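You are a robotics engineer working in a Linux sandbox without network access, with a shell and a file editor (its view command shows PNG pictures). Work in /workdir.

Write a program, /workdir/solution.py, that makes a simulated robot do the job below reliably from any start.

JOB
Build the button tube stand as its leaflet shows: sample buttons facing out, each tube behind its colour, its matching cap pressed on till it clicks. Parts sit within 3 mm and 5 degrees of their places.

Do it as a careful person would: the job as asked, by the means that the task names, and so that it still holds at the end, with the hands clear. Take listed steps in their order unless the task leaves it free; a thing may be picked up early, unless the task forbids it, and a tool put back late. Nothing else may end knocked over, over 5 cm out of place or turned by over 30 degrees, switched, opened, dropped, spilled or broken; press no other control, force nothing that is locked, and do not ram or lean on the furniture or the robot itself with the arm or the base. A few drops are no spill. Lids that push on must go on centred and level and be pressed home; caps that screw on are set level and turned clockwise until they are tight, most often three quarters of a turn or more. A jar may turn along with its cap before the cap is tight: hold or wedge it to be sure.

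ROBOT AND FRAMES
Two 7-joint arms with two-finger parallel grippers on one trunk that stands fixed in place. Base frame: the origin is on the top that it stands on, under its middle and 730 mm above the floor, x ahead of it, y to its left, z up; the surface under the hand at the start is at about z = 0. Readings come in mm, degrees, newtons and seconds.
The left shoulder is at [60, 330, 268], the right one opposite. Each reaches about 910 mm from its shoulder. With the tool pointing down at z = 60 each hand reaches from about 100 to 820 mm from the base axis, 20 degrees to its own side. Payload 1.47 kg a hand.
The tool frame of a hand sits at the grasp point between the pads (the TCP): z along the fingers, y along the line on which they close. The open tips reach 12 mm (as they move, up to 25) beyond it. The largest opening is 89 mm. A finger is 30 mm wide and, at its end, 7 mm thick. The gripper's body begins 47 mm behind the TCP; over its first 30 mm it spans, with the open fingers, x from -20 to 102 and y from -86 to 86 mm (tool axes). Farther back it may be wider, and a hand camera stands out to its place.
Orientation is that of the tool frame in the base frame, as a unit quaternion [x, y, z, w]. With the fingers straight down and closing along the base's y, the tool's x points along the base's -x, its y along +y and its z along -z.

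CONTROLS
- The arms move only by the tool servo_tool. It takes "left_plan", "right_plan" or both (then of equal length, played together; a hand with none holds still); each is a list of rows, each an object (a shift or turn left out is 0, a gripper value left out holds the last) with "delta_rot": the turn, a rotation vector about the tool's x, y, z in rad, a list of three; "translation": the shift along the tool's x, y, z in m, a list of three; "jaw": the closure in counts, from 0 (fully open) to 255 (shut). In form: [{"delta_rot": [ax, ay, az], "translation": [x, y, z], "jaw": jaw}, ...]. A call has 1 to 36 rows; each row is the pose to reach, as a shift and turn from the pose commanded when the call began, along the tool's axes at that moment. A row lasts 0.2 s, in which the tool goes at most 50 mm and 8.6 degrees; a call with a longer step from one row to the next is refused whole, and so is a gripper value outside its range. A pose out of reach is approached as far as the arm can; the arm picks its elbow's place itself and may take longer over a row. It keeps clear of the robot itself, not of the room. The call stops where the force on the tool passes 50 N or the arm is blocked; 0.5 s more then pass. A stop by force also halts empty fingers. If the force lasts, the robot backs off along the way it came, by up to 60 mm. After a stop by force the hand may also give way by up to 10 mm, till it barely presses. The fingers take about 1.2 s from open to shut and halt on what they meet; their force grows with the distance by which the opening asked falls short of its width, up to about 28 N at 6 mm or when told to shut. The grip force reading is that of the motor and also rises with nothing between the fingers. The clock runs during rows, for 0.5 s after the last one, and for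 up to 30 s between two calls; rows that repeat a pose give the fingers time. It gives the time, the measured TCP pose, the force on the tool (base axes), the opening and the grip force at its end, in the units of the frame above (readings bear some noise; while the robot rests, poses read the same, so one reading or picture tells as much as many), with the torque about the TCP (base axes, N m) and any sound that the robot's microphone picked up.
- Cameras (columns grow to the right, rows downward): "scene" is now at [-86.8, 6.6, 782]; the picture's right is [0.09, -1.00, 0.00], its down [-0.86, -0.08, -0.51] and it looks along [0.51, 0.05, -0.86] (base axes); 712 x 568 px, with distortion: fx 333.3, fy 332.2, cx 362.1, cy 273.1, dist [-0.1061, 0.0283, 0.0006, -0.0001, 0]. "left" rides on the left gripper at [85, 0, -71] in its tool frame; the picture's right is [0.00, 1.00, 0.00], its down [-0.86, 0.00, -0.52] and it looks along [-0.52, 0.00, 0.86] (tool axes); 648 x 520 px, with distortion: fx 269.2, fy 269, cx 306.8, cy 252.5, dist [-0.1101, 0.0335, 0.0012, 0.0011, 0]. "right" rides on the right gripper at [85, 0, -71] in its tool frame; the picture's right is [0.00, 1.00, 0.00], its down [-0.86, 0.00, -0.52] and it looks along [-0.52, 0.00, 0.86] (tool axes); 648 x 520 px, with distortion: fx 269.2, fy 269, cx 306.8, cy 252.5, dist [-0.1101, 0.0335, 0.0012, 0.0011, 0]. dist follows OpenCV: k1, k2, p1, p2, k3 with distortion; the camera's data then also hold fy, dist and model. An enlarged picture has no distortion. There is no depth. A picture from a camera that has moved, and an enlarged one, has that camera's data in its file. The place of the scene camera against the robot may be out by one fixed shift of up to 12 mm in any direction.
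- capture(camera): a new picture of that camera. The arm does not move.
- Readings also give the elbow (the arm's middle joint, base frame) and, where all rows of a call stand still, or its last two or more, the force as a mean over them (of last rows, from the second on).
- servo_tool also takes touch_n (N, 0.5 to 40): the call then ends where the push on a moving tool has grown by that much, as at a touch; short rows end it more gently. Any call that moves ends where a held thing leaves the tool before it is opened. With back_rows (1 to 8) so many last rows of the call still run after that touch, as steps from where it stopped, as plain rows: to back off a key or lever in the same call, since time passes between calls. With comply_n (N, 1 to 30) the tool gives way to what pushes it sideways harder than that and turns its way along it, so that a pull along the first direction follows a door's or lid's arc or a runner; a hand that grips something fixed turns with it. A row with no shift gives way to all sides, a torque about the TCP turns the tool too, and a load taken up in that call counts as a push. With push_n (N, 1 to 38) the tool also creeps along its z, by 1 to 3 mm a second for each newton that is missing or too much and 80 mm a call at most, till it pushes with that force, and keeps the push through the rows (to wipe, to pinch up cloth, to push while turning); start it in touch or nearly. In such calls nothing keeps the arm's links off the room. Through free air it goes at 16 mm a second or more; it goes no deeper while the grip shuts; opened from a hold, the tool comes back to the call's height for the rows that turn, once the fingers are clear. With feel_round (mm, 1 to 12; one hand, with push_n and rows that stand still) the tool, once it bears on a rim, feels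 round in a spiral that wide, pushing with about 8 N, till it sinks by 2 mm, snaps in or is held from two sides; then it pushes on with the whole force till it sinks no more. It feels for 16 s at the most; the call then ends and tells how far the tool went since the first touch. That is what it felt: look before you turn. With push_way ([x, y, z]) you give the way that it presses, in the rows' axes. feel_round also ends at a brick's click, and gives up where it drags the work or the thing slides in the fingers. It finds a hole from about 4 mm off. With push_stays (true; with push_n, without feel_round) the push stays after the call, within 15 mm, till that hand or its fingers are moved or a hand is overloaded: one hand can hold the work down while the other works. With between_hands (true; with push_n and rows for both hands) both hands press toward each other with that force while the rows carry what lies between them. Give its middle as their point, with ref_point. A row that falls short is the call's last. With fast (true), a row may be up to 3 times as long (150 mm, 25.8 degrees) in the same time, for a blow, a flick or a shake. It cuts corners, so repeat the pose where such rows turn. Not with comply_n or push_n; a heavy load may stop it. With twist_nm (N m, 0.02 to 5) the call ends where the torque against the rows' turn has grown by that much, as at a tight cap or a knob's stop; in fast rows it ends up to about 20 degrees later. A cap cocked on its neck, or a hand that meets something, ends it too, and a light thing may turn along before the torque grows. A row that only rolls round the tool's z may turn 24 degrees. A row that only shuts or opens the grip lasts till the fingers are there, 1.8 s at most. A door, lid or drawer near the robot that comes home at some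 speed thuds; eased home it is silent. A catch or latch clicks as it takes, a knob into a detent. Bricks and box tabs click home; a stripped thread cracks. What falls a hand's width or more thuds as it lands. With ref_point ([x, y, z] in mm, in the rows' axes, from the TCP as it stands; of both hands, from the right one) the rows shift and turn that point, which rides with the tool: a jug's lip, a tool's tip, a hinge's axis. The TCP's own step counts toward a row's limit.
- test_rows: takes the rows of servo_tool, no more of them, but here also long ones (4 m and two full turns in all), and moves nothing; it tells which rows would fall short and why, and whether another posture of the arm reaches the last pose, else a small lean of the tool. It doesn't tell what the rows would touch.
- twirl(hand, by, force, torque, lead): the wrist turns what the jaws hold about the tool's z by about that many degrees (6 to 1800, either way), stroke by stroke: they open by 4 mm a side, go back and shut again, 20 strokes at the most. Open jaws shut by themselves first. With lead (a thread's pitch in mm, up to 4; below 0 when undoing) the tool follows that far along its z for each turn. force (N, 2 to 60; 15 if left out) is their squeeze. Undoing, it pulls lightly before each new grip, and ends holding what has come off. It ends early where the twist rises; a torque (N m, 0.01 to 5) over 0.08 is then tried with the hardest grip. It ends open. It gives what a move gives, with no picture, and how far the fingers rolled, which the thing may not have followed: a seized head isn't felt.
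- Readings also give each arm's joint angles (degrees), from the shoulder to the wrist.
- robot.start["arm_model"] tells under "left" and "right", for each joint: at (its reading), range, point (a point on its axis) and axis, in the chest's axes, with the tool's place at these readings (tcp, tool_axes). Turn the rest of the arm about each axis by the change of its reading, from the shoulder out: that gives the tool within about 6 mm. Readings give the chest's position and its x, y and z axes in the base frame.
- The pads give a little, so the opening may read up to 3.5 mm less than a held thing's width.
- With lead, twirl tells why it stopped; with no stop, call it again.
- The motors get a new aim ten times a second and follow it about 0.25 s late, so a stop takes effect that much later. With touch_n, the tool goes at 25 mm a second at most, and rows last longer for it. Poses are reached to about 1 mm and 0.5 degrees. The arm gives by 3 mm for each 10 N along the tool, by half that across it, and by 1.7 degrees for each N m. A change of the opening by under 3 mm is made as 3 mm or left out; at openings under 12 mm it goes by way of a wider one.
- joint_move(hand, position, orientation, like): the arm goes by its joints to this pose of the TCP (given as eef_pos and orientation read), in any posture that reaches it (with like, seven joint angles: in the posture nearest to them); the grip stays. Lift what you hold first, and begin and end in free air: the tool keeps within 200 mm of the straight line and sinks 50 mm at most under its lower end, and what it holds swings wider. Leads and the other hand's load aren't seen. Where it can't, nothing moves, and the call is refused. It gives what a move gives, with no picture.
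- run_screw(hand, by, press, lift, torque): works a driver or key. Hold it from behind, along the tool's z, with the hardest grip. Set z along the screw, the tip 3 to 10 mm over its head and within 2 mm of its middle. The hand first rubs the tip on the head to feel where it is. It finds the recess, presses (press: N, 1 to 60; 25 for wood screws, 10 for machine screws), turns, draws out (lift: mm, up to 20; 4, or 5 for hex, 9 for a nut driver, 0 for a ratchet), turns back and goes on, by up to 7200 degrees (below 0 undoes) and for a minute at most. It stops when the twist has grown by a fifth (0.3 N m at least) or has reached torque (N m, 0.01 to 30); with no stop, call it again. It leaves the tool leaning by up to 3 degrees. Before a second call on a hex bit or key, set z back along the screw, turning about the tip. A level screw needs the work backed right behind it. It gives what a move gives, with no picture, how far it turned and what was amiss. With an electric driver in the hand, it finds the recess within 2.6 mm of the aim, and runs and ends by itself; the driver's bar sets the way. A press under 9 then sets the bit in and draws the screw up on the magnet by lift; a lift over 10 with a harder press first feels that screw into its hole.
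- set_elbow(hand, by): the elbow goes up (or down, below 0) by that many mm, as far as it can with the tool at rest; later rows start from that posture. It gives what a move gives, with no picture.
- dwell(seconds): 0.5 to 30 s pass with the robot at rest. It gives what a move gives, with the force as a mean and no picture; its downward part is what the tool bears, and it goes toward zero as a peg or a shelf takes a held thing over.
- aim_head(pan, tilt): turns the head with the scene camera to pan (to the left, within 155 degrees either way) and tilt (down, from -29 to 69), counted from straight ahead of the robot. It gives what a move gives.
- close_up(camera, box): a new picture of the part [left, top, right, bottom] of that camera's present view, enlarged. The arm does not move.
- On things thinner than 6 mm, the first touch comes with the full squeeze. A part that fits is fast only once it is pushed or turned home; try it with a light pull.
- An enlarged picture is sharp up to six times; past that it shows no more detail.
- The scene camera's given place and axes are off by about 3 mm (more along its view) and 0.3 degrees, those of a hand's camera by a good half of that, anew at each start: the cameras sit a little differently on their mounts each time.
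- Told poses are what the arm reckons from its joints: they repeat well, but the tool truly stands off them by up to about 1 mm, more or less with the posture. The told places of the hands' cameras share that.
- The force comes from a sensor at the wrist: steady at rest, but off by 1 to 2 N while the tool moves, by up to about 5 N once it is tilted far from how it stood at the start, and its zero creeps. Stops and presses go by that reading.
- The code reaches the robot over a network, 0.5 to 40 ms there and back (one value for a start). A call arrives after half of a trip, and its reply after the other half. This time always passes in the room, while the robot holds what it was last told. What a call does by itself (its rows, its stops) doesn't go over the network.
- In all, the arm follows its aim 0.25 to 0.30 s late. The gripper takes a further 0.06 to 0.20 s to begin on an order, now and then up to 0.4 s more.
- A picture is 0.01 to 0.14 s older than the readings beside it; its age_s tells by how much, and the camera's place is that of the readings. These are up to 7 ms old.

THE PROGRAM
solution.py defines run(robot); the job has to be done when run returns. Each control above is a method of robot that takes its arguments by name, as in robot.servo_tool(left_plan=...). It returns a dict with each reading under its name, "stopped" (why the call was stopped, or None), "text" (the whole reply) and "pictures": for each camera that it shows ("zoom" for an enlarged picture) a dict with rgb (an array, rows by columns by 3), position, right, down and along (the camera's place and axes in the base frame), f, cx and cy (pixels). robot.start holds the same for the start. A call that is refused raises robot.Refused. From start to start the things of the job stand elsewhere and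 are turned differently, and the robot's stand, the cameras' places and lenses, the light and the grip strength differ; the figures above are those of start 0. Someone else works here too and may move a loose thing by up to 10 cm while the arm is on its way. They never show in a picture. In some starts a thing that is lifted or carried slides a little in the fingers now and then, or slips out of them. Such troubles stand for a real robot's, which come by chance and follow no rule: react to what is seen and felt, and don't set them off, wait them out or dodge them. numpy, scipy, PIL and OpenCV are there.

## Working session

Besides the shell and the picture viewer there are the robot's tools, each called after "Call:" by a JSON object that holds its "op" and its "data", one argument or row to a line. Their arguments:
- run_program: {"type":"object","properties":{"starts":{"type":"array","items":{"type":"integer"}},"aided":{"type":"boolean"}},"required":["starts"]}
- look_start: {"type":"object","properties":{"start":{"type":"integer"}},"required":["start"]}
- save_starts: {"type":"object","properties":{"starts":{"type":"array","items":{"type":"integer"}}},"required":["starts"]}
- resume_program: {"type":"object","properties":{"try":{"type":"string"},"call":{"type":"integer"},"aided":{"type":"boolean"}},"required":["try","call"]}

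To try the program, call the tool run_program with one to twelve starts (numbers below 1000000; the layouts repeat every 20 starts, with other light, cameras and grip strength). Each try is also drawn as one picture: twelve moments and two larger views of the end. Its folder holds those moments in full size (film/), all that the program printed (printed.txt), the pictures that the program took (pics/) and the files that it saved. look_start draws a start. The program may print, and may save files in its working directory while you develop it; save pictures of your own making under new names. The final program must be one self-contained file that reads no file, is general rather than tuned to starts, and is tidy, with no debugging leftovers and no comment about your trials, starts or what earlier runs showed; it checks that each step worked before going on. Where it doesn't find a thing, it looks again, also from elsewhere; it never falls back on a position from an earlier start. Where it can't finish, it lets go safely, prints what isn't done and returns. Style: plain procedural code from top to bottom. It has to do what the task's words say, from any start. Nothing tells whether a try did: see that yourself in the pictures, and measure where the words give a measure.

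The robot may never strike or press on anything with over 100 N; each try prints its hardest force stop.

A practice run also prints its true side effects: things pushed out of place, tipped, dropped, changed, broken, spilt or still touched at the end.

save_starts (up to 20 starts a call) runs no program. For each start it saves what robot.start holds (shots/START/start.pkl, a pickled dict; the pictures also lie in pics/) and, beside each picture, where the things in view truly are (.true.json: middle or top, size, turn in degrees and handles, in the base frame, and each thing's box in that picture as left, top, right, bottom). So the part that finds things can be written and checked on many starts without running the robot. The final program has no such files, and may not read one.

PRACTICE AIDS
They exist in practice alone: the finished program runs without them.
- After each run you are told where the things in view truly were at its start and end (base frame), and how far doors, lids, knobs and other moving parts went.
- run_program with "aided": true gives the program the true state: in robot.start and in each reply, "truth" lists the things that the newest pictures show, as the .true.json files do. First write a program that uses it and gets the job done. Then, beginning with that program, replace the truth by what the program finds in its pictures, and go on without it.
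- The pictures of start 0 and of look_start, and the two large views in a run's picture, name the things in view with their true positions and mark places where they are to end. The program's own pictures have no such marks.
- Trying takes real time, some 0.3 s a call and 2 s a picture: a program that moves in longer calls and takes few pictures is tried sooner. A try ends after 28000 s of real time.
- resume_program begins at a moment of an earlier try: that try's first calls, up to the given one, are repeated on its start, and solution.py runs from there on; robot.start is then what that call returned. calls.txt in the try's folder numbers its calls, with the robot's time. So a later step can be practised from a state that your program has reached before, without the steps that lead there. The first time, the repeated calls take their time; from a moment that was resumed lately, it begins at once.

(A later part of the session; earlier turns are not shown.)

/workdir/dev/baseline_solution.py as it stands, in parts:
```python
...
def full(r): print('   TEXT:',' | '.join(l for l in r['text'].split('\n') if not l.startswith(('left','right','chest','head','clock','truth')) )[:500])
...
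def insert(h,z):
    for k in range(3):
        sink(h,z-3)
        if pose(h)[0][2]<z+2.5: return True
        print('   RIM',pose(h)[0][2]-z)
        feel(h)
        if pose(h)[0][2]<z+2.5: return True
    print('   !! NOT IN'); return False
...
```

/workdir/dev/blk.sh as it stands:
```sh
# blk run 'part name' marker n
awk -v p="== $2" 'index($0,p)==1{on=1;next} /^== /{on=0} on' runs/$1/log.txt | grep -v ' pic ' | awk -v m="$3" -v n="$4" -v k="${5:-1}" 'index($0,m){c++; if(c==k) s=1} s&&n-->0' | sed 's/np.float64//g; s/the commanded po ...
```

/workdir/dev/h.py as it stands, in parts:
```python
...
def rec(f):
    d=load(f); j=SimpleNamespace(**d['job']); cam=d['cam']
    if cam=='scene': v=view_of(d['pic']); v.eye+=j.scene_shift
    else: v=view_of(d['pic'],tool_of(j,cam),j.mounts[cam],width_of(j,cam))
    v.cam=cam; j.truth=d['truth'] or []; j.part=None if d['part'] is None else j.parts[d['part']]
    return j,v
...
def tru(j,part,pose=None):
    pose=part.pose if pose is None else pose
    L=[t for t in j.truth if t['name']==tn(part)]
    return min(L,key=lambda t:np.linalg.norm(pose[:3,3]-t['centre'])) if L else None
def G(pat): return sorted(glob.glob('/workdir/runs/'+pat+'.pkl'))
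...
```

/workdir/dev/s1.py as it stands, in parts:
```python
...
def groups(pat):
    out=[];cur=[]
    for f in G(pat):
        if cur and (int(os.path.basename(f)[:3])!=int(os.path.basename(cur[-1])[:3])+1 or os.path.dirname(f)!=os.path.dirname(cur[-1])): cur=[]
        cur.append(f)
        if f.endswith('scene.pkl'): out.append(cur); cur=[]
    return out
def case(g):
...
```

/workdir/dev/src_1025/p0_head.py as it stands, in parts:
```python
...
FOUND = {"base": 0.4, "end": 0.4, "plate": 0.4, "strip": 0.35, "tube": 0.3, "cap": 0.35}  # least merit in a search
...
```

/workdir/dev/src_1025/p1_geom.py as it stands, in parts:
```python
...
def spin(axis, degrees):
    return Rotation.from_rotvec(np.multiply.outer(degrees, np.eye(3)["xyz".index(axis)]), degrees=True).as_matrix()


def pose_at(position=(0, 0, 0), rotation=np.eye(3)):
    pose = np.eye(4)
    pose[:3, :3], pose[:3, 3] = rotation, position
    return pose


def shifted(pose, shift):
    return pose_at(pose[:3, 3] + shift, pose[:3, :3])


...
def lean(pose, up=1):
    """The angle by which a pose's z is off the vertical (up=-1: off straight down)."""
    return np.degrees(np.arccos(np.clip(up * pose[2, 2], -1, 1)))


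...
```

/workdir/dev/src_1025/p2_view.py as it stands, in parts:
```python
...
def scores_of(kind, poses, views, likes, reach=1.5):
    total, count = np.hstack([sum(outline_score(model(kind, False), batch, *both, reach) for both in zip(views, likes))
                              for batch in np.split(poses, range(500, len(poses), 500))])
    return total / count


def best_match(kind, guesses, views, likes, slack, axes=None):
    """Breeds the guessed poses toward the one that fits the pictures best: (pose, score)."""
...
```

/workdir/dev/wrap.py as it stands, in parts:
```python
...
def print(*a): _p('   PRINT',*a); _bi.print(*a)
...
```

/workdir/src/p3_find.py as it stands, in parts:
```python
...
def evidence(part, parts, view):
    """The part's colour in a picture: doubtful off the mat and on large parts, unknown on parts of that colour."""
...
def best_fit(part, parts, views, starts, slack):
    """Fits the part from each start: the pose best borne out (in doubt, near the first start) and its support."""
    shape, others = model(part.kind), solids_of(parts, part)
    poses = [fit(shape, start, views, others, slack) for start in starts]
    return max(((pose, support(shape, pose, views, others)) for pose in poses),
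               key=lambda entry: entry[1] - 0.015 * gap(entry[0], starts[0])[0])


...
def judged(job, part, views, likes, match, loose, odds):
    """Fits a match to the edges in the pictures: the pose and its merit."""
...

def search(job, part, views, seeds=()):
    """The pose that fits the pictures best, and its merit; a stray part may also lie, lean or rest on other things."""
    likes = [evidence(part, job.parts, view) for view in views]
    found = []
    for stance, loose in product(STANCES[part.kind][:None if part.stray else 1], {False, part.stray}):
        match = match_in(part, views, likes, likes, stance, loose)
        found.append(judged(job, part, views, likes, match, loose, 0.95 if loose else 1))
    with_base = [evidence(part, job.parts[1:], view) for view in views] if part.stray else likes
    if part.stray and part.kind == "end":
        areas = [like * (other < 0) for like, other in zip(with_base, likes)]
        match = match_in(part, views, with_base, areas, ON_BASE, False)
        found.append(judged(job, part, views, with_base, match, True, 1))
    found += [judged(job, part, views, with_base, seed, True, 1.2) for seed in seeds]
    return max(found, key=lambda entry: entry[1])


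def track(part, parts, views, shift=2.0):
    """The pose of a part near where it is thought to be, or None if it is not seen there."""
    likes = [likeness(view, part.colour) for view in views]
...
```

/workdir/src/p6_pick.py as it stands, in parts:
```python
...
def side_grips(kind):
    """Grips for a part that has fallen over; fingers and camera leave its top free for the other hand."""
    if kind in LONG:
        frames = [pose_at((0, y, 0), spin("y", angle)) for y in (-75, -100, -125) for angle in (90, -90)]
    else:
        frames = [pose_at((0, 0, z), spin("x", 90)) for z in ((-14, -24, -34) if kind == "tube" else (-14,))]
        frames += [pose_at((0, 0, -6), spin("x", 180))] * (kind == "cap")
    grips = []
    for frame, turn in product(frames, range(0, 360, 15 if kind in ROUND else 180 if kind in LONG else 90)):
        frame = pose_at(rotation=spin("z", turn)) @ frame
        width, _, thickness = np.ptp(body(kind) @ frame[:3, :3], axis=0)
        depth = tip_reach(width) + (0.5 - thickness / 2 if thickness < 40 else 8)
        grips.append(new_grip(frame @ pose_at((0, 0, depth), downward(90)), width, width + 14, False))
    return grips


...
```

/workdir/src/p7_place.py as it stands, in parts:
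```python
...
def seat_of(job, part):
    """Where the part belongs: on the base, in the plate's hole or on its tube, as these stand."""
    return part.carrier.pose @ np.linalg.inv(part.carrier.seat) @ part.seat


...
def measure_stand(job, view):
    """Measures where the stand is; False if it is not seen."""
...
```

View /workdir/runs/036_start53/film.png

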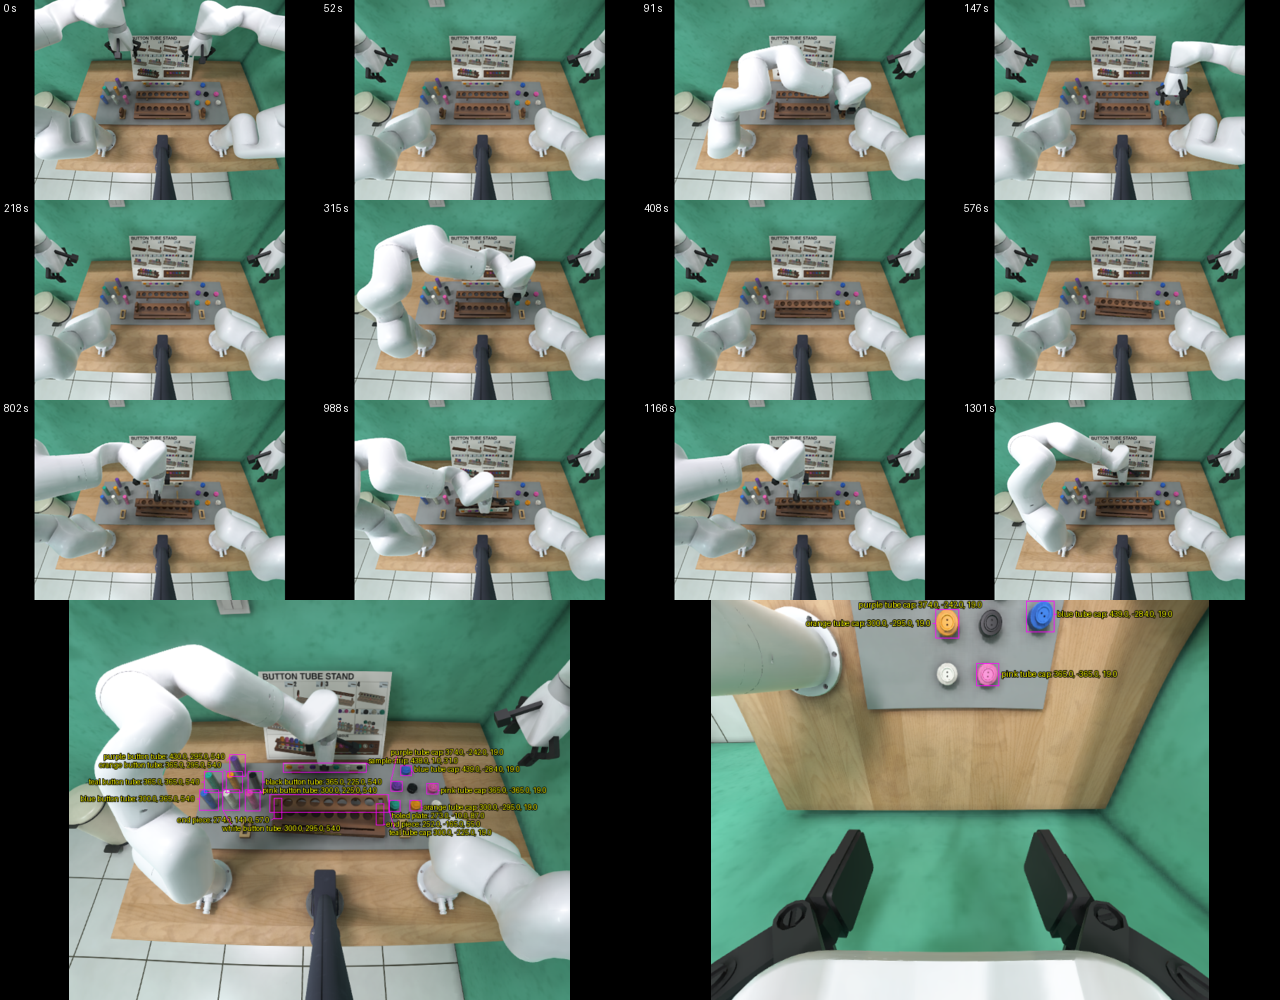

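```bash
cd /workdir && cat dev/h.py; cat dev/s1.py; ls runs/036_start53 | head -60; bash dev/blk.sh 036_start53 'end piece' 'left the tool' 60 2>/dev/null | cut -c1-200 | head -90
```

```text
import pickle,glob,sys,time,json,os,re
src=''.join(open(f).read() for f in sorted(glob.glob('/workdir/src/p*.py')))
exec(compile(src,'/tmp/all.py','exec')); open('/tmp/all.py','w').write(src)
from PIL import Image
np.set_printoptions(precision=2,suppress=True,linewidth=200)
def load(f): return pickle.load(open(f,'rb'))
def start(s): return load(f'/workdir/shots/{s}/start.pkl')
def tool_in(st,h): return pose_at(st[h+'_eef_pos'],Rotation.from_quat(st[h+'_orientation']).as_matrix())
def draw(view,items,scale=1,box=None):
    im=np.clip(view.rgb,0,255).astype(np.uint8); im=cv2.resize(im,None,fx=scale,fy=scale,interpolation=cv2.INTER_CUBIC)
    for shape,pose,*o in items:
        P,a,off,w,_=edge_offsets(shape,pose,view,(o[0] if o else []),1.0)
        for u in (project(view,P)+.5)*scale-.5: cv2.circle(im,tuple(int(v) for v in np.rint(u*8)),8,(0,255,0),-1,cv2.LINE_AA,3)
    if box is not None: im=im[box[1]*scale:box[3]*scale,box[0]*scale:box[2]*scale]
    return im
def mont(ims,cols,out='/workdir/v.png'):
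    W=max(i.shape[1] for i in ims);H=max(i.shape[0] for i in ims); M=np.zeros((H*((len(ims)+cols-1)//cols),W*cols,3),np.uint8)
    for k,i in enumerate(ims): M[(k//cols)*H:(k//cols)*H+i.shape[0],(k%cols)*W:(k%cols)*W+i.shape[1]]=i
    Image.fromarray(M).save(out)
def eul(p): return Rotation.from_matrix(p[:3,:3]).as_euler('xyz',degrees=True)
def finger_mount(v,opening):
    v.hand=[]
    sh=block_model(hand_blocks(opening)[:1],1.5)
    P,w,a,b,o=np.moveaxis(sh.edges,1,0); e=CAMERA_PLACE-P
    keep=(((a*e).sum(1)>0)!=((b*e).sum(1)>0))&(P[:,2]>-4); sh.edges=sh.edges[keep]
    p=fit(sh,v.tool,[v],[],[3,3,3,0,0,0],v.tool[:3,:3],reaches=(5,4,3,2,1.2,.8))
    return CAMERA_PLACE-(p[:3,3]-v.tool[:3,3])@v.tool[:3,:3]
_m={}
BIAS=np.array([.7,0,-1.3])
def mounts(s):
    if s not in _m:
        st=start(s); _m[s]={h:finger_mount(view_of(st['pictures'][h],tool_in(st,h),opening=st[h+'_gripper_width']),st[h+'_gripper_width'])+BIAS for h in SIDE}
    return _m[s]
def snum(f): return int(re.search(r'start(\d+)',f)[1])
def pview(f,cal=True):
    p=load(f)
    if p['cam']=='scene': v=view_of(p)
    else: v=view_of(p,pose_at(p['tcp'],p['R']),mounts(snum(f))[p['cam']] if cal else CAMERA_PLACE,p['width'])
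    v.truth=p.get('truth'); v.cam=p['cam']; v.width=p.get('width'); return v
def tpose(t): return pose_at(t['centre'],spin('z',t['yaw']+90))
def files(k,runs='01[12]'): return sorted(glob.glob(f'/workdir/runs/{runs}_start*/*{k}*.pkl'))
def rec(f):
    d=load(f); j=SimpleNamespace(**d['job']); cam=d['cam']
    if cam=='scene': v=view_of(d['pic']); v.eye+=j.scene_shift
    else: v=view_of(d['pic'],tool_of(j,cam),j.mounts[cam],width_of(j,cam))
    v.cam=cam; j.truth=d['truth'] or []; j.part=None if d['part'] is None else j.parts[d['part']]
    return j,v
def tn(part): return {'base':'tube stand base','plate':'holed plate','strip':'sample strip','end':'end piece','tube':part.colour+' button tube','cap':part.colour+' tube cap'}[part.kind]
def tru(j,part,pose=None):
    pose=part.pose if pose is None else pose
    L=[t for t in j.truth if t['name']==tn(part)]
    return min(L,key=lambda t:np.linalg.norm(pose[:3,3]-t['centre'])) if L else None
def G(pat): return sorted(glob.glob('/workdir/runs/'+pat+'.pkl'))
def raw(f): return np.asarray(load(f)['pic']['rgb'])
import sys; sys.path.insert(0,'/workdir/dev')
from h import *
def groups(pat):
    out=[];cur=[]
    for f in G(pat):
        if cur and (int(os.path.basename(f)[:3])!=int(os.path.basename(cur[-1])[:3])+1 or os.path.dirname(f)!=os.path.dirname(cur[-1])): cur=[]
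        cur.append(f)
        if f.endswith('scene.pkl'): out.append(cur); cur=[]
    return out
def case(g):
    j,_=rec(g[-1]); views=[rec(f)[1] for f in g]
    if np.ndim(j.back)==0: j.back=np.array([j.back,middle_of(j)[1],0])
    for v in views: v.open&=~covered(v,leaflet(j).solids)
    T=[t for f in g for t in (load(f)['truth'] or []) if t['name']==tn(j.part)]
    if j.part.kind=='end':
        other=[p for p in j.parts if p.kind=='end' and p is not j.part][0]
        T=[t for t in T if np.linalg.norm(np.subtract(t['centre'],other.pose[:3,3]))>8]
    return j,views,(T[-1] if T else None)
def one(g):
    j,views,t=case(g); p=j.part; p.stray=True; t0=time.time()
    pose,m=search(j,p,views,[p.pose,seat_of(j,p)])
    e=None if t is None or pose is None else (carry_points(pose,(-2*(p.kind=='strip'),0,0))-t['centre']).round()
    return f"{g[0][14:45]:32s} n{len(g)} m {m:.2f} at {None if pose is None else pose[:3,3].round()} err {e} tilt {0 if pose is None else lean(pose):.0f}/{t and t['tilt']} {'' if e is not None and np.abs(e).max()<4 else 'BAD'} {time.time()-t0:.0f}s"
if __name__=='__main__':
    from multiprocessing import Pool
    gs=[]
    for pat in sys.argv[2:]:
        seen={}
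        for g in groups(pat):
            j,_=rec(g[-1])
            if j.part is None or j.part.seated: continue
            T=[tuple(np.round(np.array(t['centre'])/10)) for t in j.truth if t['name']==tn(j.part)]
            k=(os.path.dirname(g[0]),j.parts.index(j.part) if 0 else [q is j.part for q in j.parts].index(True))
            seen[k]=seen.get(k,0)+1
            if seen[k]<=int(sys.argv[1]): gs.append(g)
    with Pool(2) as P:
        for r in P.imap(one,gs): print(r,flush=True)
001__find_base_scene.pkl
002__survey_left.pkl
003__survey_left.pkl
004__survey_right.pkl
005__survey_right.pkl
006__survey_scene.pkl
007__read_samples_scene.pkl
008_end_piece_pick_right.pkl
009_end_piece_set_in_right.pkl
010_end_piece_set_in_right.pkl
011_end_piece_pick_left.pkl
012_end_piece_build_in_right.pkl
013_end_piece_relocate_left.pkl
014_end_piece_relocate_left.pkl
015_end_piece_relocate_left.pkl
016_end_piece_relocate_scene.pkl
017_end_piece_pick_right.pkl
018_end_piece_set_in_right.pkl
019_end_piece_set_in_right.pkl
020_end_piece_build_in_right.pkl
021_end_piece_relocate_left.pkl
022_end_piece_relocate_left.pkl
023_end_piece_relocate_left.pkl
024_end_piece_relocate_scene.pkl
025_end_piece_pick_left.pkl
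026_end_piece_set_in_left.pkl
027_end_piece_set_in_left.pkl
028_end_piece_build_in_right.pkl
029_end_piece_relocate_left.pkl
030_end_piece_relocate_left.pkl
031_end_piece_relocate_left.pkl
032_end_piece_relocate_scene.pkl
033_end_piece_pick_left.pkl
034_end_piece_set_in_left.pkl
035_end_piece_set_in_left.pkl
036_holed_plate_pick_left.pkl
037_holed_plate_set_in_left.pkl
038_holed_plate_set_in_left.pkl
039_holed_plate_build_in_left.pkl
040_holed_plate_relocate_left.pkl
041_holed_plate_relocate_left.pkl
042_holed_plate_relocate_left.pkl
043_holed_plate_relocate_scene.pkl
044_holed_plate_pick_right.pkl
045_holed_plate_set_in_right.pkl
046_holed_plate_set_in_right.pkl
047_holed_plate_build_in_left.pkl
048_holed_plate_relocate_left.pkl
049_holed_plate_relocate_left.pkl
050_holed_plate_relocate_left.pkl
051_holed_plate_relocate_scene.pkl
052_holed_plate_pick_right.pkl
053_holed_plate_set_in_right.pkl
054_holed_plate_set_in_right.pkl
055_holed_plate_build_in_left.pkl
056_holed_plate_relocate_left.pkl
057_holed_plate_relocate_left.pkl
058_holed_plate_relocate_left.pkl
059_holed_plate_relocate_scene.pkl
060_holed_plate_pick_right.pkl
 42 l 93.7 servo at [ 218.5 -244. 116.6] hd 179.7 ln 0.4 F [-0.5, 0.5, 0.1] w 0.0 J [74 30 1 94 -1 55 75] STOP 3 (left hand): the held thing left the tool; the comman 
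 PRINT The end piece slipped out
 44 l 96.6 servo at [ 218.5 -244.1 116.4] hd 179.7 ln 0.4 F [-0.4, 0.6, 0.0] w 25.9 J [74 30 1 94 -1 55 75] 
 45 l 97.8 servo at [ 218.3 -243.8 161.2] hd 179.7 ln 0.4 F [0.1, 0.3, 0.2] w 25.9 J [74 27 1 92 -1 61 75] 
 !! set_in end piece False
 check end piece False err [32. 92.18 11. ] yaw 0.11 tilt 0.0/0
 46 l 98.7 servo at [ 217.9 -243.5 204.8] hd 179.7 ln 0.4 F [0.1, 0.6, -0.5] w 25.9 J [73 25 2 87 -1 67 75] 
 47 l 103.3 joint at [299.9 450.1 330.1] hd 90.0 ln 0.2 F [-0.4, 0.5, -0.3] w 25.9 J [ -27 -42 0 135 0 86 -117] 
 48 r 107.4 joint at [279.7 0.4 220.4] hd 180.0 ln 0.2 F [0.0, -0.4, -0.1] w 25.9 J [ 54 -13 3 132 0 61 56] 
 49 r 109.8 servo at [280. 0.3 219.9] hd 179.9 ln 0.2 F [0.0, -0.4, 0.0] w 88.5 J [ 54 -13 3 132 0 61 56] 
 track base sup 0.92 moved [0.01 0.32 0. ] no truth
 51 r 114.3 joint at [ 300.1 -449.7 329.8] hd 269.9 ln 0.2 F [-0.3, -0.3, 0.1] w 88.5 J [ -27 -42 0 135 0 86 -117] 
 52 l 117.4 joint at [ 229.7 -279.4 219.2] hd 89.9 ln 0.1 F [0.0, 0.9, 0.0] w 25.9 J [ 74 34 1 72 -1 75 -15] 
 53 l 119.6 servo at [ 230.7 -279.5 219.8] hd 89.8 ln 0.1 F [0.3, 0.5, 0.0] w 88.9 J [ 74 34 1 72 -1 75 -15] 
 55 l 122.7 servo at [ 253. -244.2 219.8] hd 180.3 ln 0.1 F [-0.5, 0.4, 0.0] w 88.9 J [ 82 28 -14 82 7 71 68] 
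 57 l 126.0 servo at [ 229.8 -209. 220.2] hd 270.2 ln 0.2 F [-0.3, 0.3, -0.2] w 88.9 J [ 96 21 -28 94 10 68 156] 
 59 l 132.1 joint at [299.6 450. 329.6] hd 90.0 ln 0.3 F [-0.1, 0.1, 0.1] w 88.9 J [ -27 -42 0 136 0 86 -117] 
 search end piece merit 0.44 (([ 168.83, -243.58, 41.57]), ([ 0.81, 37.48, 0.57])) err [-1.17 1.42 1.57] yaw 0.57 tilt 37.5/134
 !! relocate end piece True
 !! found_in_seat end piece False
 grip (True, 40, (17.8), (10.7))
 61 r 146.9 joint at [ 209.1 -243.8 205. ] hd 0.1 ln 37.5 F [-0.3, -0.3, 0.3] w 88.5 J [ 59 -35 -39 148 -2 94 -148] 
 62 r 148.7 servo at [ 208.7 -244.5 154.9] hd 0.3 ln 37.3 F [0.2, 0.0, -0.1] w 39.9 J [ 60 -30 -43 153 -4 85 -152] 
 63 r 151.7 servo at [ 209. -244.5 94.2] hd 0.3 ln 37.3 F [-0.3, -0.6, 0.3] w 39.9 J [ 63 -20 -48 157 -2 72 -158] {'touch_n': 6} 
 track end piece sup 0.79 moved [ 2.52 -0.94 0. ] err [1.35 0.48 1.57] yaw 0.75 tilt 37.5/134
 65 r 152.8 servo at [ 211.2 -244.2 94.1] hd 0.3 ln 37.3 F [-0.3, -0.5, -0.3] w 39.9 J [ 63 -19 -48 157 -1 72 -159] 
 66 r 154.7 servo at [ 190.3 -244.8 66.5] hd 0.3 ln 37.3 F [-0.1, -0.2, 0.1] w 39.9 J [ 64 -17 -49 162 0 65 -160] {'touch_n': 6} 
 67 r 156.3 servo at [ 190.2 -245. 66.3] hd 0.2 ln 37.6 F [-0.2, -0.2, 0.2] w 11.9 J [ 64 -17 -49 162 0 65 -160] 
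 by_top True
 68 r 158.5 servo at [ 190.1 -244.7 284.5] hd 0.3 ln 37.6 F [-0.1, -0.6, -0.2] w 11.9 J [ 58 -42 -33 140 2 108 -142] 
 69 r 161.1 servo at [365.5 -0.6 284.3] hd 0.2 ln 37.6 F [-0.1, -0.1, -0.7] w 11.9 J [ 65 23 -38 84 31 111 -154] 
 70 r 165.8 joint at [344.6 -0. 290.8] hd 180.1 ln 0.3 F [0.0, -0.5, -0.2] w 11.9 J [ 48 -8 1 116 0 72 49] 
 71 r 168.1 servo at [344.6 0.1 117.1] hd 180.2 ln 0.3 F [0.1, -0.4, -0.1] w 11.9 J [ 47 3 2 134 0 43 49] 
 72 r 170.2 servo at [ 209.7 -152.9 116.7] hd 180.2 ln 0.1 F [-0.2, -0.2, -0.1] w 11.9 J [ 48 -42 2 172 1 51 49] 
 hold end piece [-0.1 -0. 31.32] err [1.51 0.04 4.38] yaw 0.19 tilt 0.4/173
 track base sup 0.90 moved [-0.05 0.15 0. ] no truth
 74 r 171.6 servo at [ 252.3 -152.8 116.1] hd 180.2 ln 0.2 F [-0.1, -0.2, -0.2] w 11.9 J [ 44 -33 -2 166 -2 47 44] 
 75 r 173.6 servo at [ 251.5 -152.5 90.7] hd 180.2 ln 0.3 F [-0.7, -0.6, 1.2] w 11.9 J [ 44 -28 -2 168 -1 40 44] {'touch_n': 5} STOP 2 (right hand): the force on the tool
 76 r 174.7 servo at [ 251.8 -152.2 90.6] hd 180.2 ln 0.3 F [-0.4, -0.5, 1.2] w 11.9 J [ 44 -28 -2 168 -1 40 44] {'touch_n': 12} STOP 1 (right hand): the force on the too
 77 r 191.8 servo at [ 252.6 -152.2 89.8] hd 180.5 ln 0.4 F [0.2, -0.1, 6.4] w 11.9 J [ 43 -28 -1 169 0 39 42] {'push_n': 8, 'feel_round': 4} 
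 RIM end_piece
 78 r 193.4 servo at [ 252.5 -152.1 89.8] hd 180.6 ln 0.3 F [0.4, -0.1, 0.1] w 25.9 J [ 43 -28 -1 169 0 39 42] 
 79 r 194.6 servo at [ 252. -153.5 132. ] hd 180.1 ln 0.3 F [-0.3, -0.1, -0.3] w 25.9 J [ 43 -36 0 166 0 50 43] 
 track base sup 0.91 moved [-0.78 0.46 0. ] no truth
 !! set_in end piece False
 check end piece False err [-4.01 0.11 1. ] yaw -0.96 tilt 0.0/180
 81 r 195.7 servo at [ 251. -154.3 154.8] hd 180.1 ln 0.3 F [-0.1, -0.3, 0.6] w 25.9 J [ 43 -39 0 163 0 56 42] 
 82 r 197.4 servo at [279.5 1.8 218.8] hd 179.9 ln 0.4 F [-0.2, -0.1, 0.2] w 88.5 J [ 46 -13 10 132 2 61 55] 
 track base sup 0.92 moved [ 0.04 -0.28 0. ] no truth
 84 r 201.9 joint at [ 299.8 -450.4 330. ] hd 269.8 ln 0.3 F [0.0, -0.4, 0.4] w 88.5 J [ -27 -42 0 135 0 86 -117] 
 85 l 204.6 joint at [ 252.9 -187.7 219.9] hd 90.0 ln 0.3 F [0.2, 0.9, -0.2] w 88.9 J [ 70 16 0 98 0 66 -20] 
 86 l 205.3 servo at [ 253.1 -187.6 219.7] hd 90.0 ln 0.0 F [0.4, 0.8, -0.1] w 88.9 J [ 70 16 0 98 0 66 -20] 
 88 l 208.4 servo at [ 287.6 -151.9 220.3] hd 180.0 ln 0.2 F [0.1, 0.4, -0.2] w 88.9 J [ 73 12 -9 103 2 65 64] 
 90 l 211.5 servo at [ 252.5 -117.3 219.9] hd 270.2 ln 0.2 F [0.3, 0.2, -0.3] w 88.9 J [ 77 4 -11 114 1 62 156] 
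 92 l 217.6 joint at [300.3 449.8 329.7] hd 90.2 ln 0.0 F [0.5, 0.2, -0.3] w 88.9 J [ -27 -41 0 135 0 86 -117] 
 search end piece merit 0.58 (([ 252.42, -151.42, 58.91]), ([ -0.66, -0.42, -179.54])) err [-2.58 0.58 3.91] yaw -0.54 tilt 0.8/180
 !! relocate end piece True
 !! found_in_seat end piece False
 grip (True, 40, (33.4), (22.4))
 94 l 232.2 joint at [ 252.9 -152.6 205.1] hd 180.2 ln 0.9 F [0.1, 0.5, -0.4] w 88.9 J [ 64 11 5 107 -1 63 69] 
```

```bash
cd /workdir && cat > dev/s2.py <<'E'
import sys; sys.path.insert(0,'/workdir/dev')
from s1 import *
def one2(g):
    j,views,t=case(g); p=j.part; p.stray=True; t0=time.time()
    pose,m=search(j,p,views,[p.pose,seat_of(j,p)])
    if pose is None: return g[0]+' none'
    likes=[evidence(p,j.parts[1:],v) for v in views]
    out=f"{g[0][14:45]:32s} m {m:.2f} err {None if t is None else (pose[:3,3]-t['centre']).round()} true tilt {t and t['tilt']} |"
    for flip in (0,180):
        st=pose@pose_at((0,0,-3))@pose_at(rotation=spin('x',flip))@pose_at((0,0,3))
        r=[]
        for start in (st,best_match('end',st[None],views,likes,[2,2,2,5,5,3])[0]):
            q,s=best_fit(p,j.parts,views,[start],np.full(6,3))
            r.append(f"tilt {lean(q):.0f} sup {s:.2f} sc {scores_of('end',q[None],views,likes)[0]:.2f}")
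        out+=' '+' ; '.join(r)+' |'
    return out
if __name__=='__main__':
    from multiprocessing import Pool
    gs=[]
    for pat in sys.argv[2:]:
        seen={}
        for g in groups(pat):
            j,_=rec(g[-1])
            if j.part is None or j.part.seated or j.part.kind!='end': continue
            k=(os.path.dirname(g[0]),[q is j.part for q in j.parts].index(True))
            seen[k]=seen.get(k,0)+1
            if seen[k]<=int(sys.argv[1]): gs.append(g)
    with Pool(2) as P:
        for r in P.imap(one2,gs): print(r,flush=True)
E
ls -d runs/* | sed 's/_start.*//' | uniq -c | tail -20; ls runs/*/*end_piece_relocate_scene.pkl | sed 's/\/[0-9]*_end.*//' | uniq -c | awk '{printf "%s:%s ",$2,$1}'; time python dev/s2.py 3 '036_start53/*end_piece_relocate*'
```

```text
      4 runs/017
      4 runs/018
      1 runs/019
     12 runs/020
      8 runs/021
      1 runs/022
      1 runs/023
      1 runs/024
      8 runs/025
      1 runs/026
      1 runs/027
     10 runs/028
      1 runs/029
      1 runs/030
      1 runs/031
      1 runs/032
      1 runs/033
      1 runs/034
      1 runs/035
     12 runs/036
runs/014_start17:6 runs/017_start19:6 runs/017_start23:2 runs/017_start25:6 runs/017_start30:7 runs/018_start20:4 runs/018_start26:4 runs/025_start20:6 runs/025_start21:6 runs/025_start22:9 runs/025_start23:10 runs/025_start24:9 runs/025_start25:3 runs/025_start26:3 runs/025_start27:6 runs/032_start22:7 runs/036_start53:3 036_start53/013_end_piece_reloc  m 0.44 err [-1.  1.  2.] true tilt 134 | tilt 38 sup 0.49 sc 0.41 ; tilt 40 sup 0.51 sc 0.42 | tilt 142 sup 0.49 sc 0.45 ; tilt 134 sup 0.65 sc 0.50 |
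036_start53/021_end_piece_reloc  m 0.58 err [-3.  1.  4.] true tilt 180 | tilt 1 sup 0.60 sc 0.38 ; tilt 0 sup 0.54 sc 0.39 | tilt 179 sup 0.74 sc 0.42 ; tilt 179 sup 0.73 sc 0.42 |
036_start53/029_end_piece_reloc  m 0.58 err [-2.  1.  4.] true tilt 180 | tilt 1 sup 0.59 sc 0.40 ; tilt 1 sup 0.55 sc 0.41 | tilt 179 sup 0.75 sc 0.44 ; tilt 179 sup 0.75 sc 0.44 |
real	0m26.022s
user	0m38.791s
sys	0m0.192s
```

```bash
cd /workdir && time python dev/s2.py 3 '025_start*/*end_piece_relocate*' '032_start*/*end_piece_relocate*' 2>&1 | cut -c1-230
```

```text
025_start20/012_end_piece_reloc  m 0.53 err [ 1.  1. -1.] true tilt 0 | tilt 0 sup 0.57 sc 0.52 ; tilt 0 sup 0.58 sc 0.52 | tilt 179 sup 0.49 sc 0.44 ; tilt 179 sup 0.47 sc 0.45 |
025_start20/023_end_piece_reloc  m 0.39 err [5. 0. 9.] true tilt 113 | tilt 13 sup 0.45 sc 0.36 ; tilt 14 sup 0.44 sc 0.36 | tilt 166 sup 0.44 sc 0.31 ; tilt 172 sup 0.39 sc 0.34 |
025_start20/027_end_piece_reloc  m 0.41 err [334. 330.  10.] true tilt 113 | tilt 95 sup 0.44 sc 0.32 ; tilt 93 sup 0.46 sc 0.33 | tilt 85 sup 0.50 sc 0.33 ; tilt 87 sup 0.54 sc 0.34 |
025_start20/032_end_piece_reloc  m 0.33 err [341. 424.  19.] true tilt 113 | tilt 4 sup 0.39 sc 0.26 ; tilt 2 sup 0.36 sc 0.26 | tilt 176 sup 0.39 sc 0.27 ; tilt 180 sup 0.38 sc 0.23 |
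025_start21/012_end_piece_reloc  m 0.56 err [ 1.  0. -0.] true tilt 90 | tilt 90 sup 0.72 sc 0.43 ; tilt 90 sup 0.72 sc 0.43 | tilt 90 sup 0.57 sc 0.36 ; tilt 90 sup 0.57 sc 0.36 |
025_start21/016_end_piece_reloc  m 0.58 err [ 1.  0. -0.] true tilt 90 | tilt 90 sup 0.79 sc 0.42 ; tilt 90 sup 0.78 sc 0.43 | tilt 90 sup 0.61 sc 0.34 ; tilt 91 sup 0.61 sc 0.35 |
025_start21/021_end_piece_reloc  m 0.36 err [267. 323.   2.] true tilt 90 | tilt 13 sup 0.41 sc 0.36 ; tilt 12 sup 0.35 sc 0.30 | tilt 167 sup 0.33 sc 0.23 ; tilt 167 sup 0.31 sc 0.25 |
025_start21/038_end_piece_reloc  m 0.66 err [ -6. 322.   6.] true tilt 90 | tilt 0 sup 0.71 sc 0.61 ; tilt 0 sup 0.71 sc 0.61 | tilt 179 sup 0.56 sc 0.50 ; tilt 180 sup 0.55 sc 0.49 |
025_start22/010_end_piece_reloc  m 0.53 err [ 0. -1.  0.] true tilt 103 | tilt 103 sup 0.64 sc 0.48 ; tilt 102 sup 0.63 sc 0.48 | tilt 77 sup 0.45 sc 0.33 ; tilt 79 sup 0.42 sc 0.33 |
025_start22/022_end_piece_reloc  m 0.58 err [-0. -2. -0.] true tilt 90 | tilt 90 sup 0.68 sc 0.56 ; tilt 90 sup 0.67 sc 0.56 | tilt 90 sup 0.54 sc 0.35 ; tilt 91 sup 0.54 sc 0.35 |
025_start22/027_end_piece_reloc  m 0.75 err [-1. -2.  0.] true tilt 90 | tilt 90 sup 0.72 sc 0.54 ; tilt 90 sup 0.72 sc 0.54 | tilt 90 sup 0.55 sc 0.32 ; tilt 82 sup 0.36 sc 0.33 |
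025_start22/032_end_piece_reloc  m 0.75 err [-1. -2. -0.] true tilt 90 | tilt 90 sup 0.69 sc 0.56 ; tilt 90 sup 0.70 sc 0.56 | tilt 90 sup 0.53 sc 0.34 ; tilt 91 sup 0.53 sc 0.35 |
025_start23/010_end_piece_reloc  m 0.52 err [-0. -1. -1.] true tilt 65 | tilt 65 sup 0.66 sc 0.49 ; tilt 65 sup 0.65 sc 0.49 | tilt 115 sup 0.44 sc 0.39 ; tilt 118 sup 0.44 sc 0.39 |
025_start23/015_end_piece_reloc  m 0.66 err [-0. -1. -2.] true tilt 65 | tilt 65 sup 0.59 sc 0.51 ; tilt 65 sup 0.59 sc 0.51 | tilt 115 sup 0.44 sc 0.41 ; tilt 118 sup 0.41 sc 0.41 |
025_start23/020_end_piece_reloc  m 0.67 err [-0. -1. -2.] true tilt 65 | tilt 65 sup 0.60 sc 0.50 ; tilt 65 sup 0.60 sc 0.50 | tilt 115 sup 0.45 sc 0.41 ; tilt 117 sup 0.43 sc 0.41 |
025_start23/053_end_piece_reloc  m 0.55 err [ 1. -1. -0.] true tilt 0 | tilt 1 sup 0.60 sc 0.52 ; tilt 1 sup 0.61 sc 0.53 | tilt 179 sup 0.51 sc 0.43 ; tilt 175 sup 0.44 sc 0.44 |
025_start23/057_end_piece_reloc  m 0.57 err [ 0. -1. -1.] true tilt 0 | tilt 1 sup 0.66 sc 0.54 ; tilt 1 sup 0.65 sc 0.54 | tilt 179 sup 0.54 sc 0.47 ; tilt 178 sup 0.50 sc 0.48 |
025_start24/012_end_piece_reloc  m 0.58 err [ 1.  1. -1.] true tilt 0 | tilt 0 sup 0.66 sc 0.52 ; tilt 1 sup 0.65 sc 0.52 | tilt 180 sup 0.53 sc 0.44 ; tilt 179 sup 0.52 sc 0.45 |
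025_start24/021_end_piece_reloc  m 0.55 err [0. 1. 1.] true tilt 65 | tilt 65 sup 0.75 sc 0.49 ; tilt 65 sup 0.75 sc 0.48 | tilt 115 sup 0.55 sc 0.38 ; tilt 116 sup 0.56 sc 0.38 |
025_start24/026_end_piece_reloc  m 0.56 err [-0.  1.  1.] true tilt 65 | tilt 65 sup 0.76 sc 0.51 ; tilt 66 sup 0.74 sc 0.51 | tilt 115 sup 0.58 sc 0.43 ; tilt 116 sup 0.57 sc 0.42 |
025_start24/031_end_piece_reloc  m 0.57 err [-0.  2. -4.] true tilt 65 | tilt 79 sup 0.56 sc 0.42 ; tilt 65 sup 0.76 sc 0.50 | tilt 100 sup 0.43 sc 0.32 ; tilt 116 sup 0.59 sc 0.41 |
025_start25/010_end_piece_reloc  m 0.53 err [0. 0. 1.] true tilt 65 | tilt 66 sup 0.70 sc 0.53 ; tilt 66 sup 0.69 sc 0.52 | tilt 114 sup 0.52 sc 0.46 ; tilt 115 sup 0.54 sc 0.45 |
025_start25/022_end_piece_reloc  m 0.56 err [ 0. -0. -0.] true tilt 0 | tilt 0 sup 0.57 sc 0.54 ; tilt 0 sup 0.57 sc 0.52 | tilt 179 sup 0.50 sc 0.45 ; tilt 179 sup 0.46 sc 0.46 |
025_start25/026_end_piece_reloc  m 0.60 err [ 0. -0. -0.] true tilt 0 | tilt 1 sup 0.61 sc 0.59 ; tilt 1 sup 0.62 sc 0.59 | tilt 179 sup 0.49 sc 0.50 ; tilt 177 sup 0.47 sc 0.50 |
025_start26/012_end_piece_reloc  m 0.51 err [-0.  2. -1.] true tilt 0 | tilt 0 sup 0.58 sc 0.43 ; tilt 0 sup 0.57 sc 0.43 | tilt 179 sup 0.45 sc 0.37 ; tilt 171 sup 0.40 sc 0.36 |
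025_start26/023_end_piece_reloc  m 0.51 err [-0.  2. -2.] true tilt 0 | tilt 3 sup 0.57 sc 0.49 ; tilt 3 sup 0.56 sc 0.49 | tilt 177 sup 0.46 sc 0.40 ; tilt 174 sup 0.45 sc 0.44 |
025_start26/027_end_piece_reloc  m 0.51 err [ 0.  2. -0.] true tilt 0 | tilt 3 sup 0.54 sc 0.51 ; tilt 3 sup 0.54 sc 0.52 | tilt 178 sup 0.47 sc 0.43 ; tilt 175 sup 0.44 sc 0.45 |
025_start27/012_end_piece_reloc  m 0.48 err [ 1. -0.  1.] true tilt 90 | tilt 90 sup 0.53 sc 0.40 ; tilt 90 sup 0.53 sc 0.40 | tilt 90 sup 0.39 sc 0.31 ; tilt 100 sup 0.33 sc 0.32 |
025_start27/016_end_piece_reloc  m 0.43 err [251.  22.  -0.] true tilt 90 | tilt 84 sup 0.54 sc 0.31 ; tilt 85 sup 0.53 sc 0.32 | tilt 95 sup 0.52 sc 0.32 ; tilt 94 sup 0.54 sc 0.32 |
025_start27/021_end_piece_reloc  m 0.34 err [30. 11. 17.] true tilt 90 | tilt 2 sup 0.33 sc 0.25 ; tilt 23 sup 0.32 sc 0.31 | tilt 178 sup 0.27 sc 0.26 ; tilt 175 sup 0.26 sc 0.31 |
025_start27/038_end_piece_reloc  m 0.57 err [-1. -0. -1.] true tilt 0 | tilt 1 sup 0.69 sc 0.49 ; tilt 0 sup 0.69 sc 0.50 | tilt 178 sup 0.57 sc 0.43 ; tilt 170 sup 0.41 sc 0.40 |
032_start22/008_end_piece_reloc  m 0.57 err [-1. -1.  0.] true tilt 90 | tilt 90 sup 0.69 sc 0.54 ; tilt 90 sup 0.68 sc 0.54 | tilt 90 sup 0.57 sc 0.35 ; tilt 90 sup 0.57 sc 0.35 |
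032_start22/014_end_piece_reloc  m 0.55 err [ 0. -0. -0.] true tilt 90 | tilt 90 sup 0.66 sc 0.54 ; tilt 90 sup 0.66 sc 0.54 | tilt 90 sup 0.52 sc 0.33 ; tilt 93 sup 0.47 sc 0.33 |
032_start22/020_end_piece_reloc  m 0.57 err [-1. -1.  1.] true tilt 90 | tilt 90 sup 0.70 sc 0.55 ; tilt 90 sup 0.70 sc 0.55 | tilt 90 sup 0.59 sc 0.35 ; tilt 89 sup 0.60 sc 0.35 |
real	3m26.509s
user	6m43.524s
sys	0m0.639s
```

```bash
cd /workdir && python - <<'E'
def sub(f,a,b):
    s=open(f).read(); assert s.count(a)==1,(f,a,s.count(a)); open(f,'w').write(s.replace(a,b))
sub('src/p3_find.py','''    found += [judged(job, part, views, with_base, seed, True, 1.2) for seed in seeds]
    return max(found, key=lambda entry: entry[1])
''','''    found += [judged(job, part, views, with_base, seed, True, 1.2) for seed in seeds]
    pose, merit = max(found, key=lambda entry: entry[1])
    if part.stray and part.kind == "end" and merit > FOUND["end"]:
        pose = right_way_up(part, job.parts, views, with_base, pose)
    return pose, merit
''')
sub('src/p3_find.py','''def search(job, part, views, seeds=()):
''','''def right_way_up(end, parts, views, likes, pose):
    """An end piece looks much the same upside down: matches it anew both ways up and gives the better pose."""
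    starts = [pose, pose @ pose_at((0, 0, -6), spin("x", 180))]
    matches = [pose] + [best_match("end", start[None], views, likes, [2, 2, 2, 5, 5, 3])[0] for start in starts]
    fits = [best_fit(end, parts, views, [match], np.full(6, 3)) for match in matches]
    return max(fits, key=lambda entry: entry[1] * scores_of("end", entry[0][None], views, likes)[0])[0]


def search(job, part, views, seeds=()):
''')
sub('src/p6_pick.py','''* (kind == "cap")''','''* (kind != "tube")''')
E
cat dev/blk.sh; awk '/^== white tube/,/^== teal tube/' runs/036_start43/log.txt | sed 's/array//g; s/  */ /g' | cut -c1-210; cat dev/mkstate.py dev/res.py dev/xP.py
```

```text
# blk run 'part name' marker n
awk -v p="== $2" 'index($0,p)==1{on=1;next} /^== /{on=0} on' runs/$1/log.txt | grep -v ' pic ' | awk -v m="$3" -v n="$4" -v k="${5:-1}" 'index($0,m){c++; if(c==k) s=1} s&&n-->0' | sed 's/np.float64//g; s/the commanded pose is now the measured one//; s/array//g; s/stopped in row/STOP/; s/the force on the tool changed by as much/touch/; s/  */ /g' | cut -c1-170
== white tube
 169 l 278.0 servo at [298. 294.4 154.8] hd 99.5 ln 0.2 F [0.1, -0.3, 0.4] w 42.4 J [ 17 -45 -9 166 -7 59 -66] 
 170 l 279.4 servo at [300.5 294.5 135.1] hd 99.7 ln 0.1 F [0.0, -0.2, -0.1] w 42.4 J [ 17 -42 -9 168 -8 54 -66] {'touch_n': 6} 
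 pic 171 035_white_tube_pick_left
 track white tube sup 0.59 moved [ 0.58 0.06 -0. ] err [ 0.29 -0.58 -0. ] yaw 0.00 tilt 0.0/0
 172 l 280.7 servo at [301.5 294.3 134.9] hd 99.7 ln 0.1 F [0.3, -0.2, 0.1] w 42.4 J [ 17 -42 -9 168 -8 54 -66] 
 173 l 282.7 servo at [300. 294.3 99.8] hd 99.7 ln 0.2 F [0.2, -0.3, 0.0] w 42.4 J [ 17 -36 -10 171 -8 45 -66] {'touch_n': 6} 
 174 l 284.1 servo at [300.2 294.3 100. ] hd 99.2 ln 0.1 F [0.2, 0.1, 0.3] w 27.5 J [ 17 -36 -10 171 -8 45 -66] 
 175 l 285.8 servo at [299.7 294.7 216.7] hd 99.2 ln 0.1 F [0.1, -0.1, -0.3] w 27.5 J [ 18 -48 -8 157 -6 71 -66] 
 176 l 288.8 servo at [314.1 -42.1 217.1] hd 89.5 ln 0.2 F [0.3, 0.6, -0.8] w 27.5 J [ 34 -3 21 122 1 61 -36] 
 177 l 290.0 servo at [252.3 -42.1 216.9] hd 89.5 ln 0.0 F [0.3, 0.2, -0.5] w 27.5 J [ 38 -10 24 128 4 60 -32] 
 pic 178 036_white_tube_set_in_left
 hold white tube [ 0.03 0. 45.8 ] err [ 0.34 -1.14 4.1 ] yaw 0.00 tilt 0.4/0
 track holed plate sup 0.87 moved [ 0.25 -0.18 0. ] err [-0.33 -0.02 0. ] yaw 0.51 tilt 0.0/0
 179 l 291.6 servo at [252.6 -85.3 217.3] hd 91.1 ln 0.1 F [0.1, 0.0, -0.6] w 27.2 J [ 38 -2 27 120 1 61 -24] 
 180 l 296.5 servo at [253.7 -85.5 118.1] hd 91.3 ln 0.1 F [0.5, -0.4, 0.5] w 27.2 J [ 39 8 27 128 -5 45 -20] {'touch_n': 5} stopped in row 6 (left hand): the force on the tool changed by as much 
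 181 l 297.7 servo at [253.9 -86.2 118. ] hd 91.3 ln 0.3 F [0.3, -1.7, 0.0] w 27.2 J [ 39 7 27 128 -4 45 -20] {'touch_n': 12} stopped in row 1 (left hand): the force on the tool changed by as much 
 182 l 314.8 servo at [253.6 -86.4 117.5] hd 92.4 ln 1.1 F [4.2, -1.6, 7.0] w 27.5 J [ 39 7 27 129 -6 44 -18] {'push_n': 8, 'feel_round': 4} 
 RIM white_tube
 183 l 316.2 servo at [253.6 -86. 117.5] hd 92.3 ln 1.2 F [0.3, -0.2, -0.2] w 42.4 J [ 39 7 27 129 -6 44 -18] 
 184 l 317.4 servo at [250.3 -84.9 157.1] hd 91.8 ln 0.2 F [0.2, -0.3, -0.3] w 42.4 J [ 38 3 28 127 -2 51 -22] 
 pic 185 037_white_tube_set_in_left
 !! set_in white tube False
 check white tube False err [-1.63 -0.02 0. ] yaw 0.00 tilt 0.0/0
 186 l 320.5 servo at [281. -5.1 219.3] hd 179.9 ln 0.1 F [-0.1, -0.5, -0.2] w 88.3 J [ 30 -14 25 132 7 61 51] 
 pic 187 038_white_tube_build_in_left
 track holed plate sup 0.81 moved [ 1.43 -1.05 -0. ] err [ 0.09 -0.08 0. ] yaw -0.10 tilt 0.0/0
 188 l 323.8 servo at [ 254. -122.4 219.6] hd 90.0 ln 0.3 F [0.4, -0.1, -0.2] w 88.3 J [ 38 6 30 112 -3 63 -21] 
 pic 189 039_white_tube_relocate_left
 190 l 326.9 servo at [289.6 -86.7 219.9] hd 180.1 ln 0.3 F [0.3, 0.2, 0.0] w 88.3 J [ 37 2 25 116 -1 62 62] 
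 pic 191 040_white_tube_relocate_left
 192 l 329.9 servo at [254.2 -51.9 220.5] hd 269.8 ln 0.1 F [0.2, 0.0, 0.0] w 88.3 J [ 34 -8 27 126 4 61 149] 
 pic 193 041_white_tube_relocate_left
 194 l 336.0 joint at [299.8 449.8 330.6] hd 90.3 ln 0.3 F [0.2, -0.2, -0.2] w 88.3 J [ -27 -42 0 135 0 86 -116] 
 pic 195 042_white_tube_relocate_scene
 search white tube merit 0.36 (([254.68, -85.38, 64.21]), ([-0.31, 0.1 , 0.91])) err [-0.32 -0.38 0.21] yaw 0.00 tilt 0.3/0
 !! relocate white tube True
 !! found_in_seat white tube True
== teal tube
import sys,pickle,base64,glob,re,os
S=[]
for pat in sys.argv[1:]:
    f=sorted(glob.glob('/workdir/runs/'+pat+'*relocate_scene.pkl'))[0]
    d=pickle.load(open(f,'rb')); d['pic']=None; d['truth']=None; S.append(d)
    print(f[14:],re.search(r'pic (\d+) '+os.path.basename(f)[:-4],open(os.path.dirname(f)+'/log.txt').read())[1],d['job']['now']['clock'])
open('/workdir/dev/state.py','w').write("import base64\n_STATE=_pk.loads(base64.b64decode(%r))\n"%base64.b64encode(pickle.dumps(S)))

# ======== resume helper
def resumed(robot):
    d=min(_STATE,key=lambda d:abs(d['job']['now']['clock']-robot.start['clock'])); job=SimpleNamespace(**d['job']); job.robot=robot
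    job.now=robot.dwell(seconds=0.5); _D['job']=job; _D['index']=d['part']; _D['tag']='r'
    job.scene=view_of(robot.capture(camera='scene')['pictures']['scene'])
    return job,job.parts[d['part']]
def tshow(job,part,tag=''):
    r=command(job,'close_up',camera='scene',box=[float(v) for v in np.r_[project(job.scene,job.base.pose[:3,3]+(120,0,0))-[130,80],project(job.scene,job.base.pose[:3,3]+(120,0,0))+[130,80]]])
    _bi.print(tag,[(t['centre'],t['yaw'],t['tilt']) for t in r['truth'] if t['name']==_tn(part)])
_wrap('drag',lambda r,job,part:tshow(job,part,'dragged'))
def run(robot):
    job,part=resumed(robot); _D['cap']=job.now['clock']+420
    try:
        print(relocate(job,part,[part.pose])); tshow(job,part,'before')
        print(build_in(job,part))
        for h in SIDE: park(job,h)
    except Exception: _p('CRASH',_tb.format_exc()); _bi.print('CRASH',_tb.format_exc()[-200:])
```

```bash
cd /workdir && cat > dev/s3.py <<'E'
import sys; sys.path.insert(0,'/workdir/dev')
from h import *
def one(f):
    j,v=rec(f); p=j.part
    if j.hold is not None or p.kind=='cap': return None
    if not measure_stand(j,v): return (p.name,f[14:50],'nostand')
    seat=seat_of(j,p); h=p.pose[2,3]-seat[2,3]
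    t=tru(j,p,seat)
    s=[best_fit(p,j.parts,[v],[shifted(seat,(0,0,up))],np.full(6,0.6))[1] for up in (0,3,5,8,h)]
    return (p.name,f[14:32],round(h,1),t and round(t['centre'][2]-seat[2,3]),np.round(s,2))
if __name__=='__main__':
    from multiprocessing import Pool
    fs=[f for pat in sys.argv[1:] for f in G(pat)]
    with Pool(2) as P: R=[r for r in P.imap(one,fs) if r]
    by={}
    for r in R:
        if len(r)<5 or r[2]>2.5 or (r[3] or 0)>1: print(*r)
        else: by.setdefault(r[0],[]).append(r[4])
    for k,a in by.items():
        a=np.array(a); print(k,len(a),'min seat',a[:,0].min(),'mean',a.mean(0),'min margin',(a[:,:1]-a[:,1:4]).min(0))
E
time python dev/s3.py '036_start*/*set_in*' '028_start*/*tube_set_in*'
```

```text
white tube 036_start43/037_wh 7.7 0 [0.59 0.56 0.54 0.55 0.53]
holed plate 036_start53/038_ho 8.6 9 [0.38 0.41 0.39 0.31 0.3 ]
holed plate 036_start53/046_ho 7.8 9 [0.36 0.4  0.39 0.3  0.31]
holed plate 036_start53/054_ho 8.3 9 [0.32 0.32 0.33 0.27 0.26]
holed plate 036_start53/062_ho 7.0 9 [0.23 0.27 0.28 0.23 0.24]
holed plate 036_start53/070_ho 8.0 9 [0.23 0.28 0.25 0.23 0.22]
holed plate 036_start53/078_ho 6.9 9 [0.22 0.28 0.29 0.28 0.29]
end piece 26 min seat 0.5 mean [0.85 0.7  0.68 0.63 0.85] min margin [-0.06 -0.05 -0.04]
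holed plate 11 min seat 0.78 mean [0.83 0.47 0.36 0.29 0.83] min margin [0.25 0.38 0.45]
sample strip 11 min seat 0.7 mean [0.77 0.81 0.83 0.84 0.78] min margin [-0.06 -0.09 -0.13]
blue tube 22 min seat 0.26 mean [0.69 0.56 0.56 0.56 0.69] min margin [-0.04  0.   -0.02]
purple tube 25 min seat 0.31 mean [0.63 0.56 0.55 0.54 0.63] min margin [-0.03 -0.04 -0.01]
pink tube 24 min seat 0.26 mean [0.58 0.49 0.48 0.47 0.58] min margin [-0.03  0.    0.  ]
orange tube 21 min seat 0.37 mean [0.58 0.55 0.52 0.49 0.58] min margin [-0.03 -0.03  0.03]
black tube 23 min seat 0.35 mean [0.6  0.52 0.54 0.5  0.6 ] min margin [-0.02  0.    0.02]
teal tube 21 min seat 0.55 mean [0.68 0.62 0.58 0.56 0.67] min margin [-0.02  0.04  0.06]
white tube 22 min seat 0.27 mean [0.62 0.53 0.53 0.51 0.62] min margin [-0.02 -0.02 -0.01]
real	1m4.987s
user	2m5.184s
sys	0m2.951s
```

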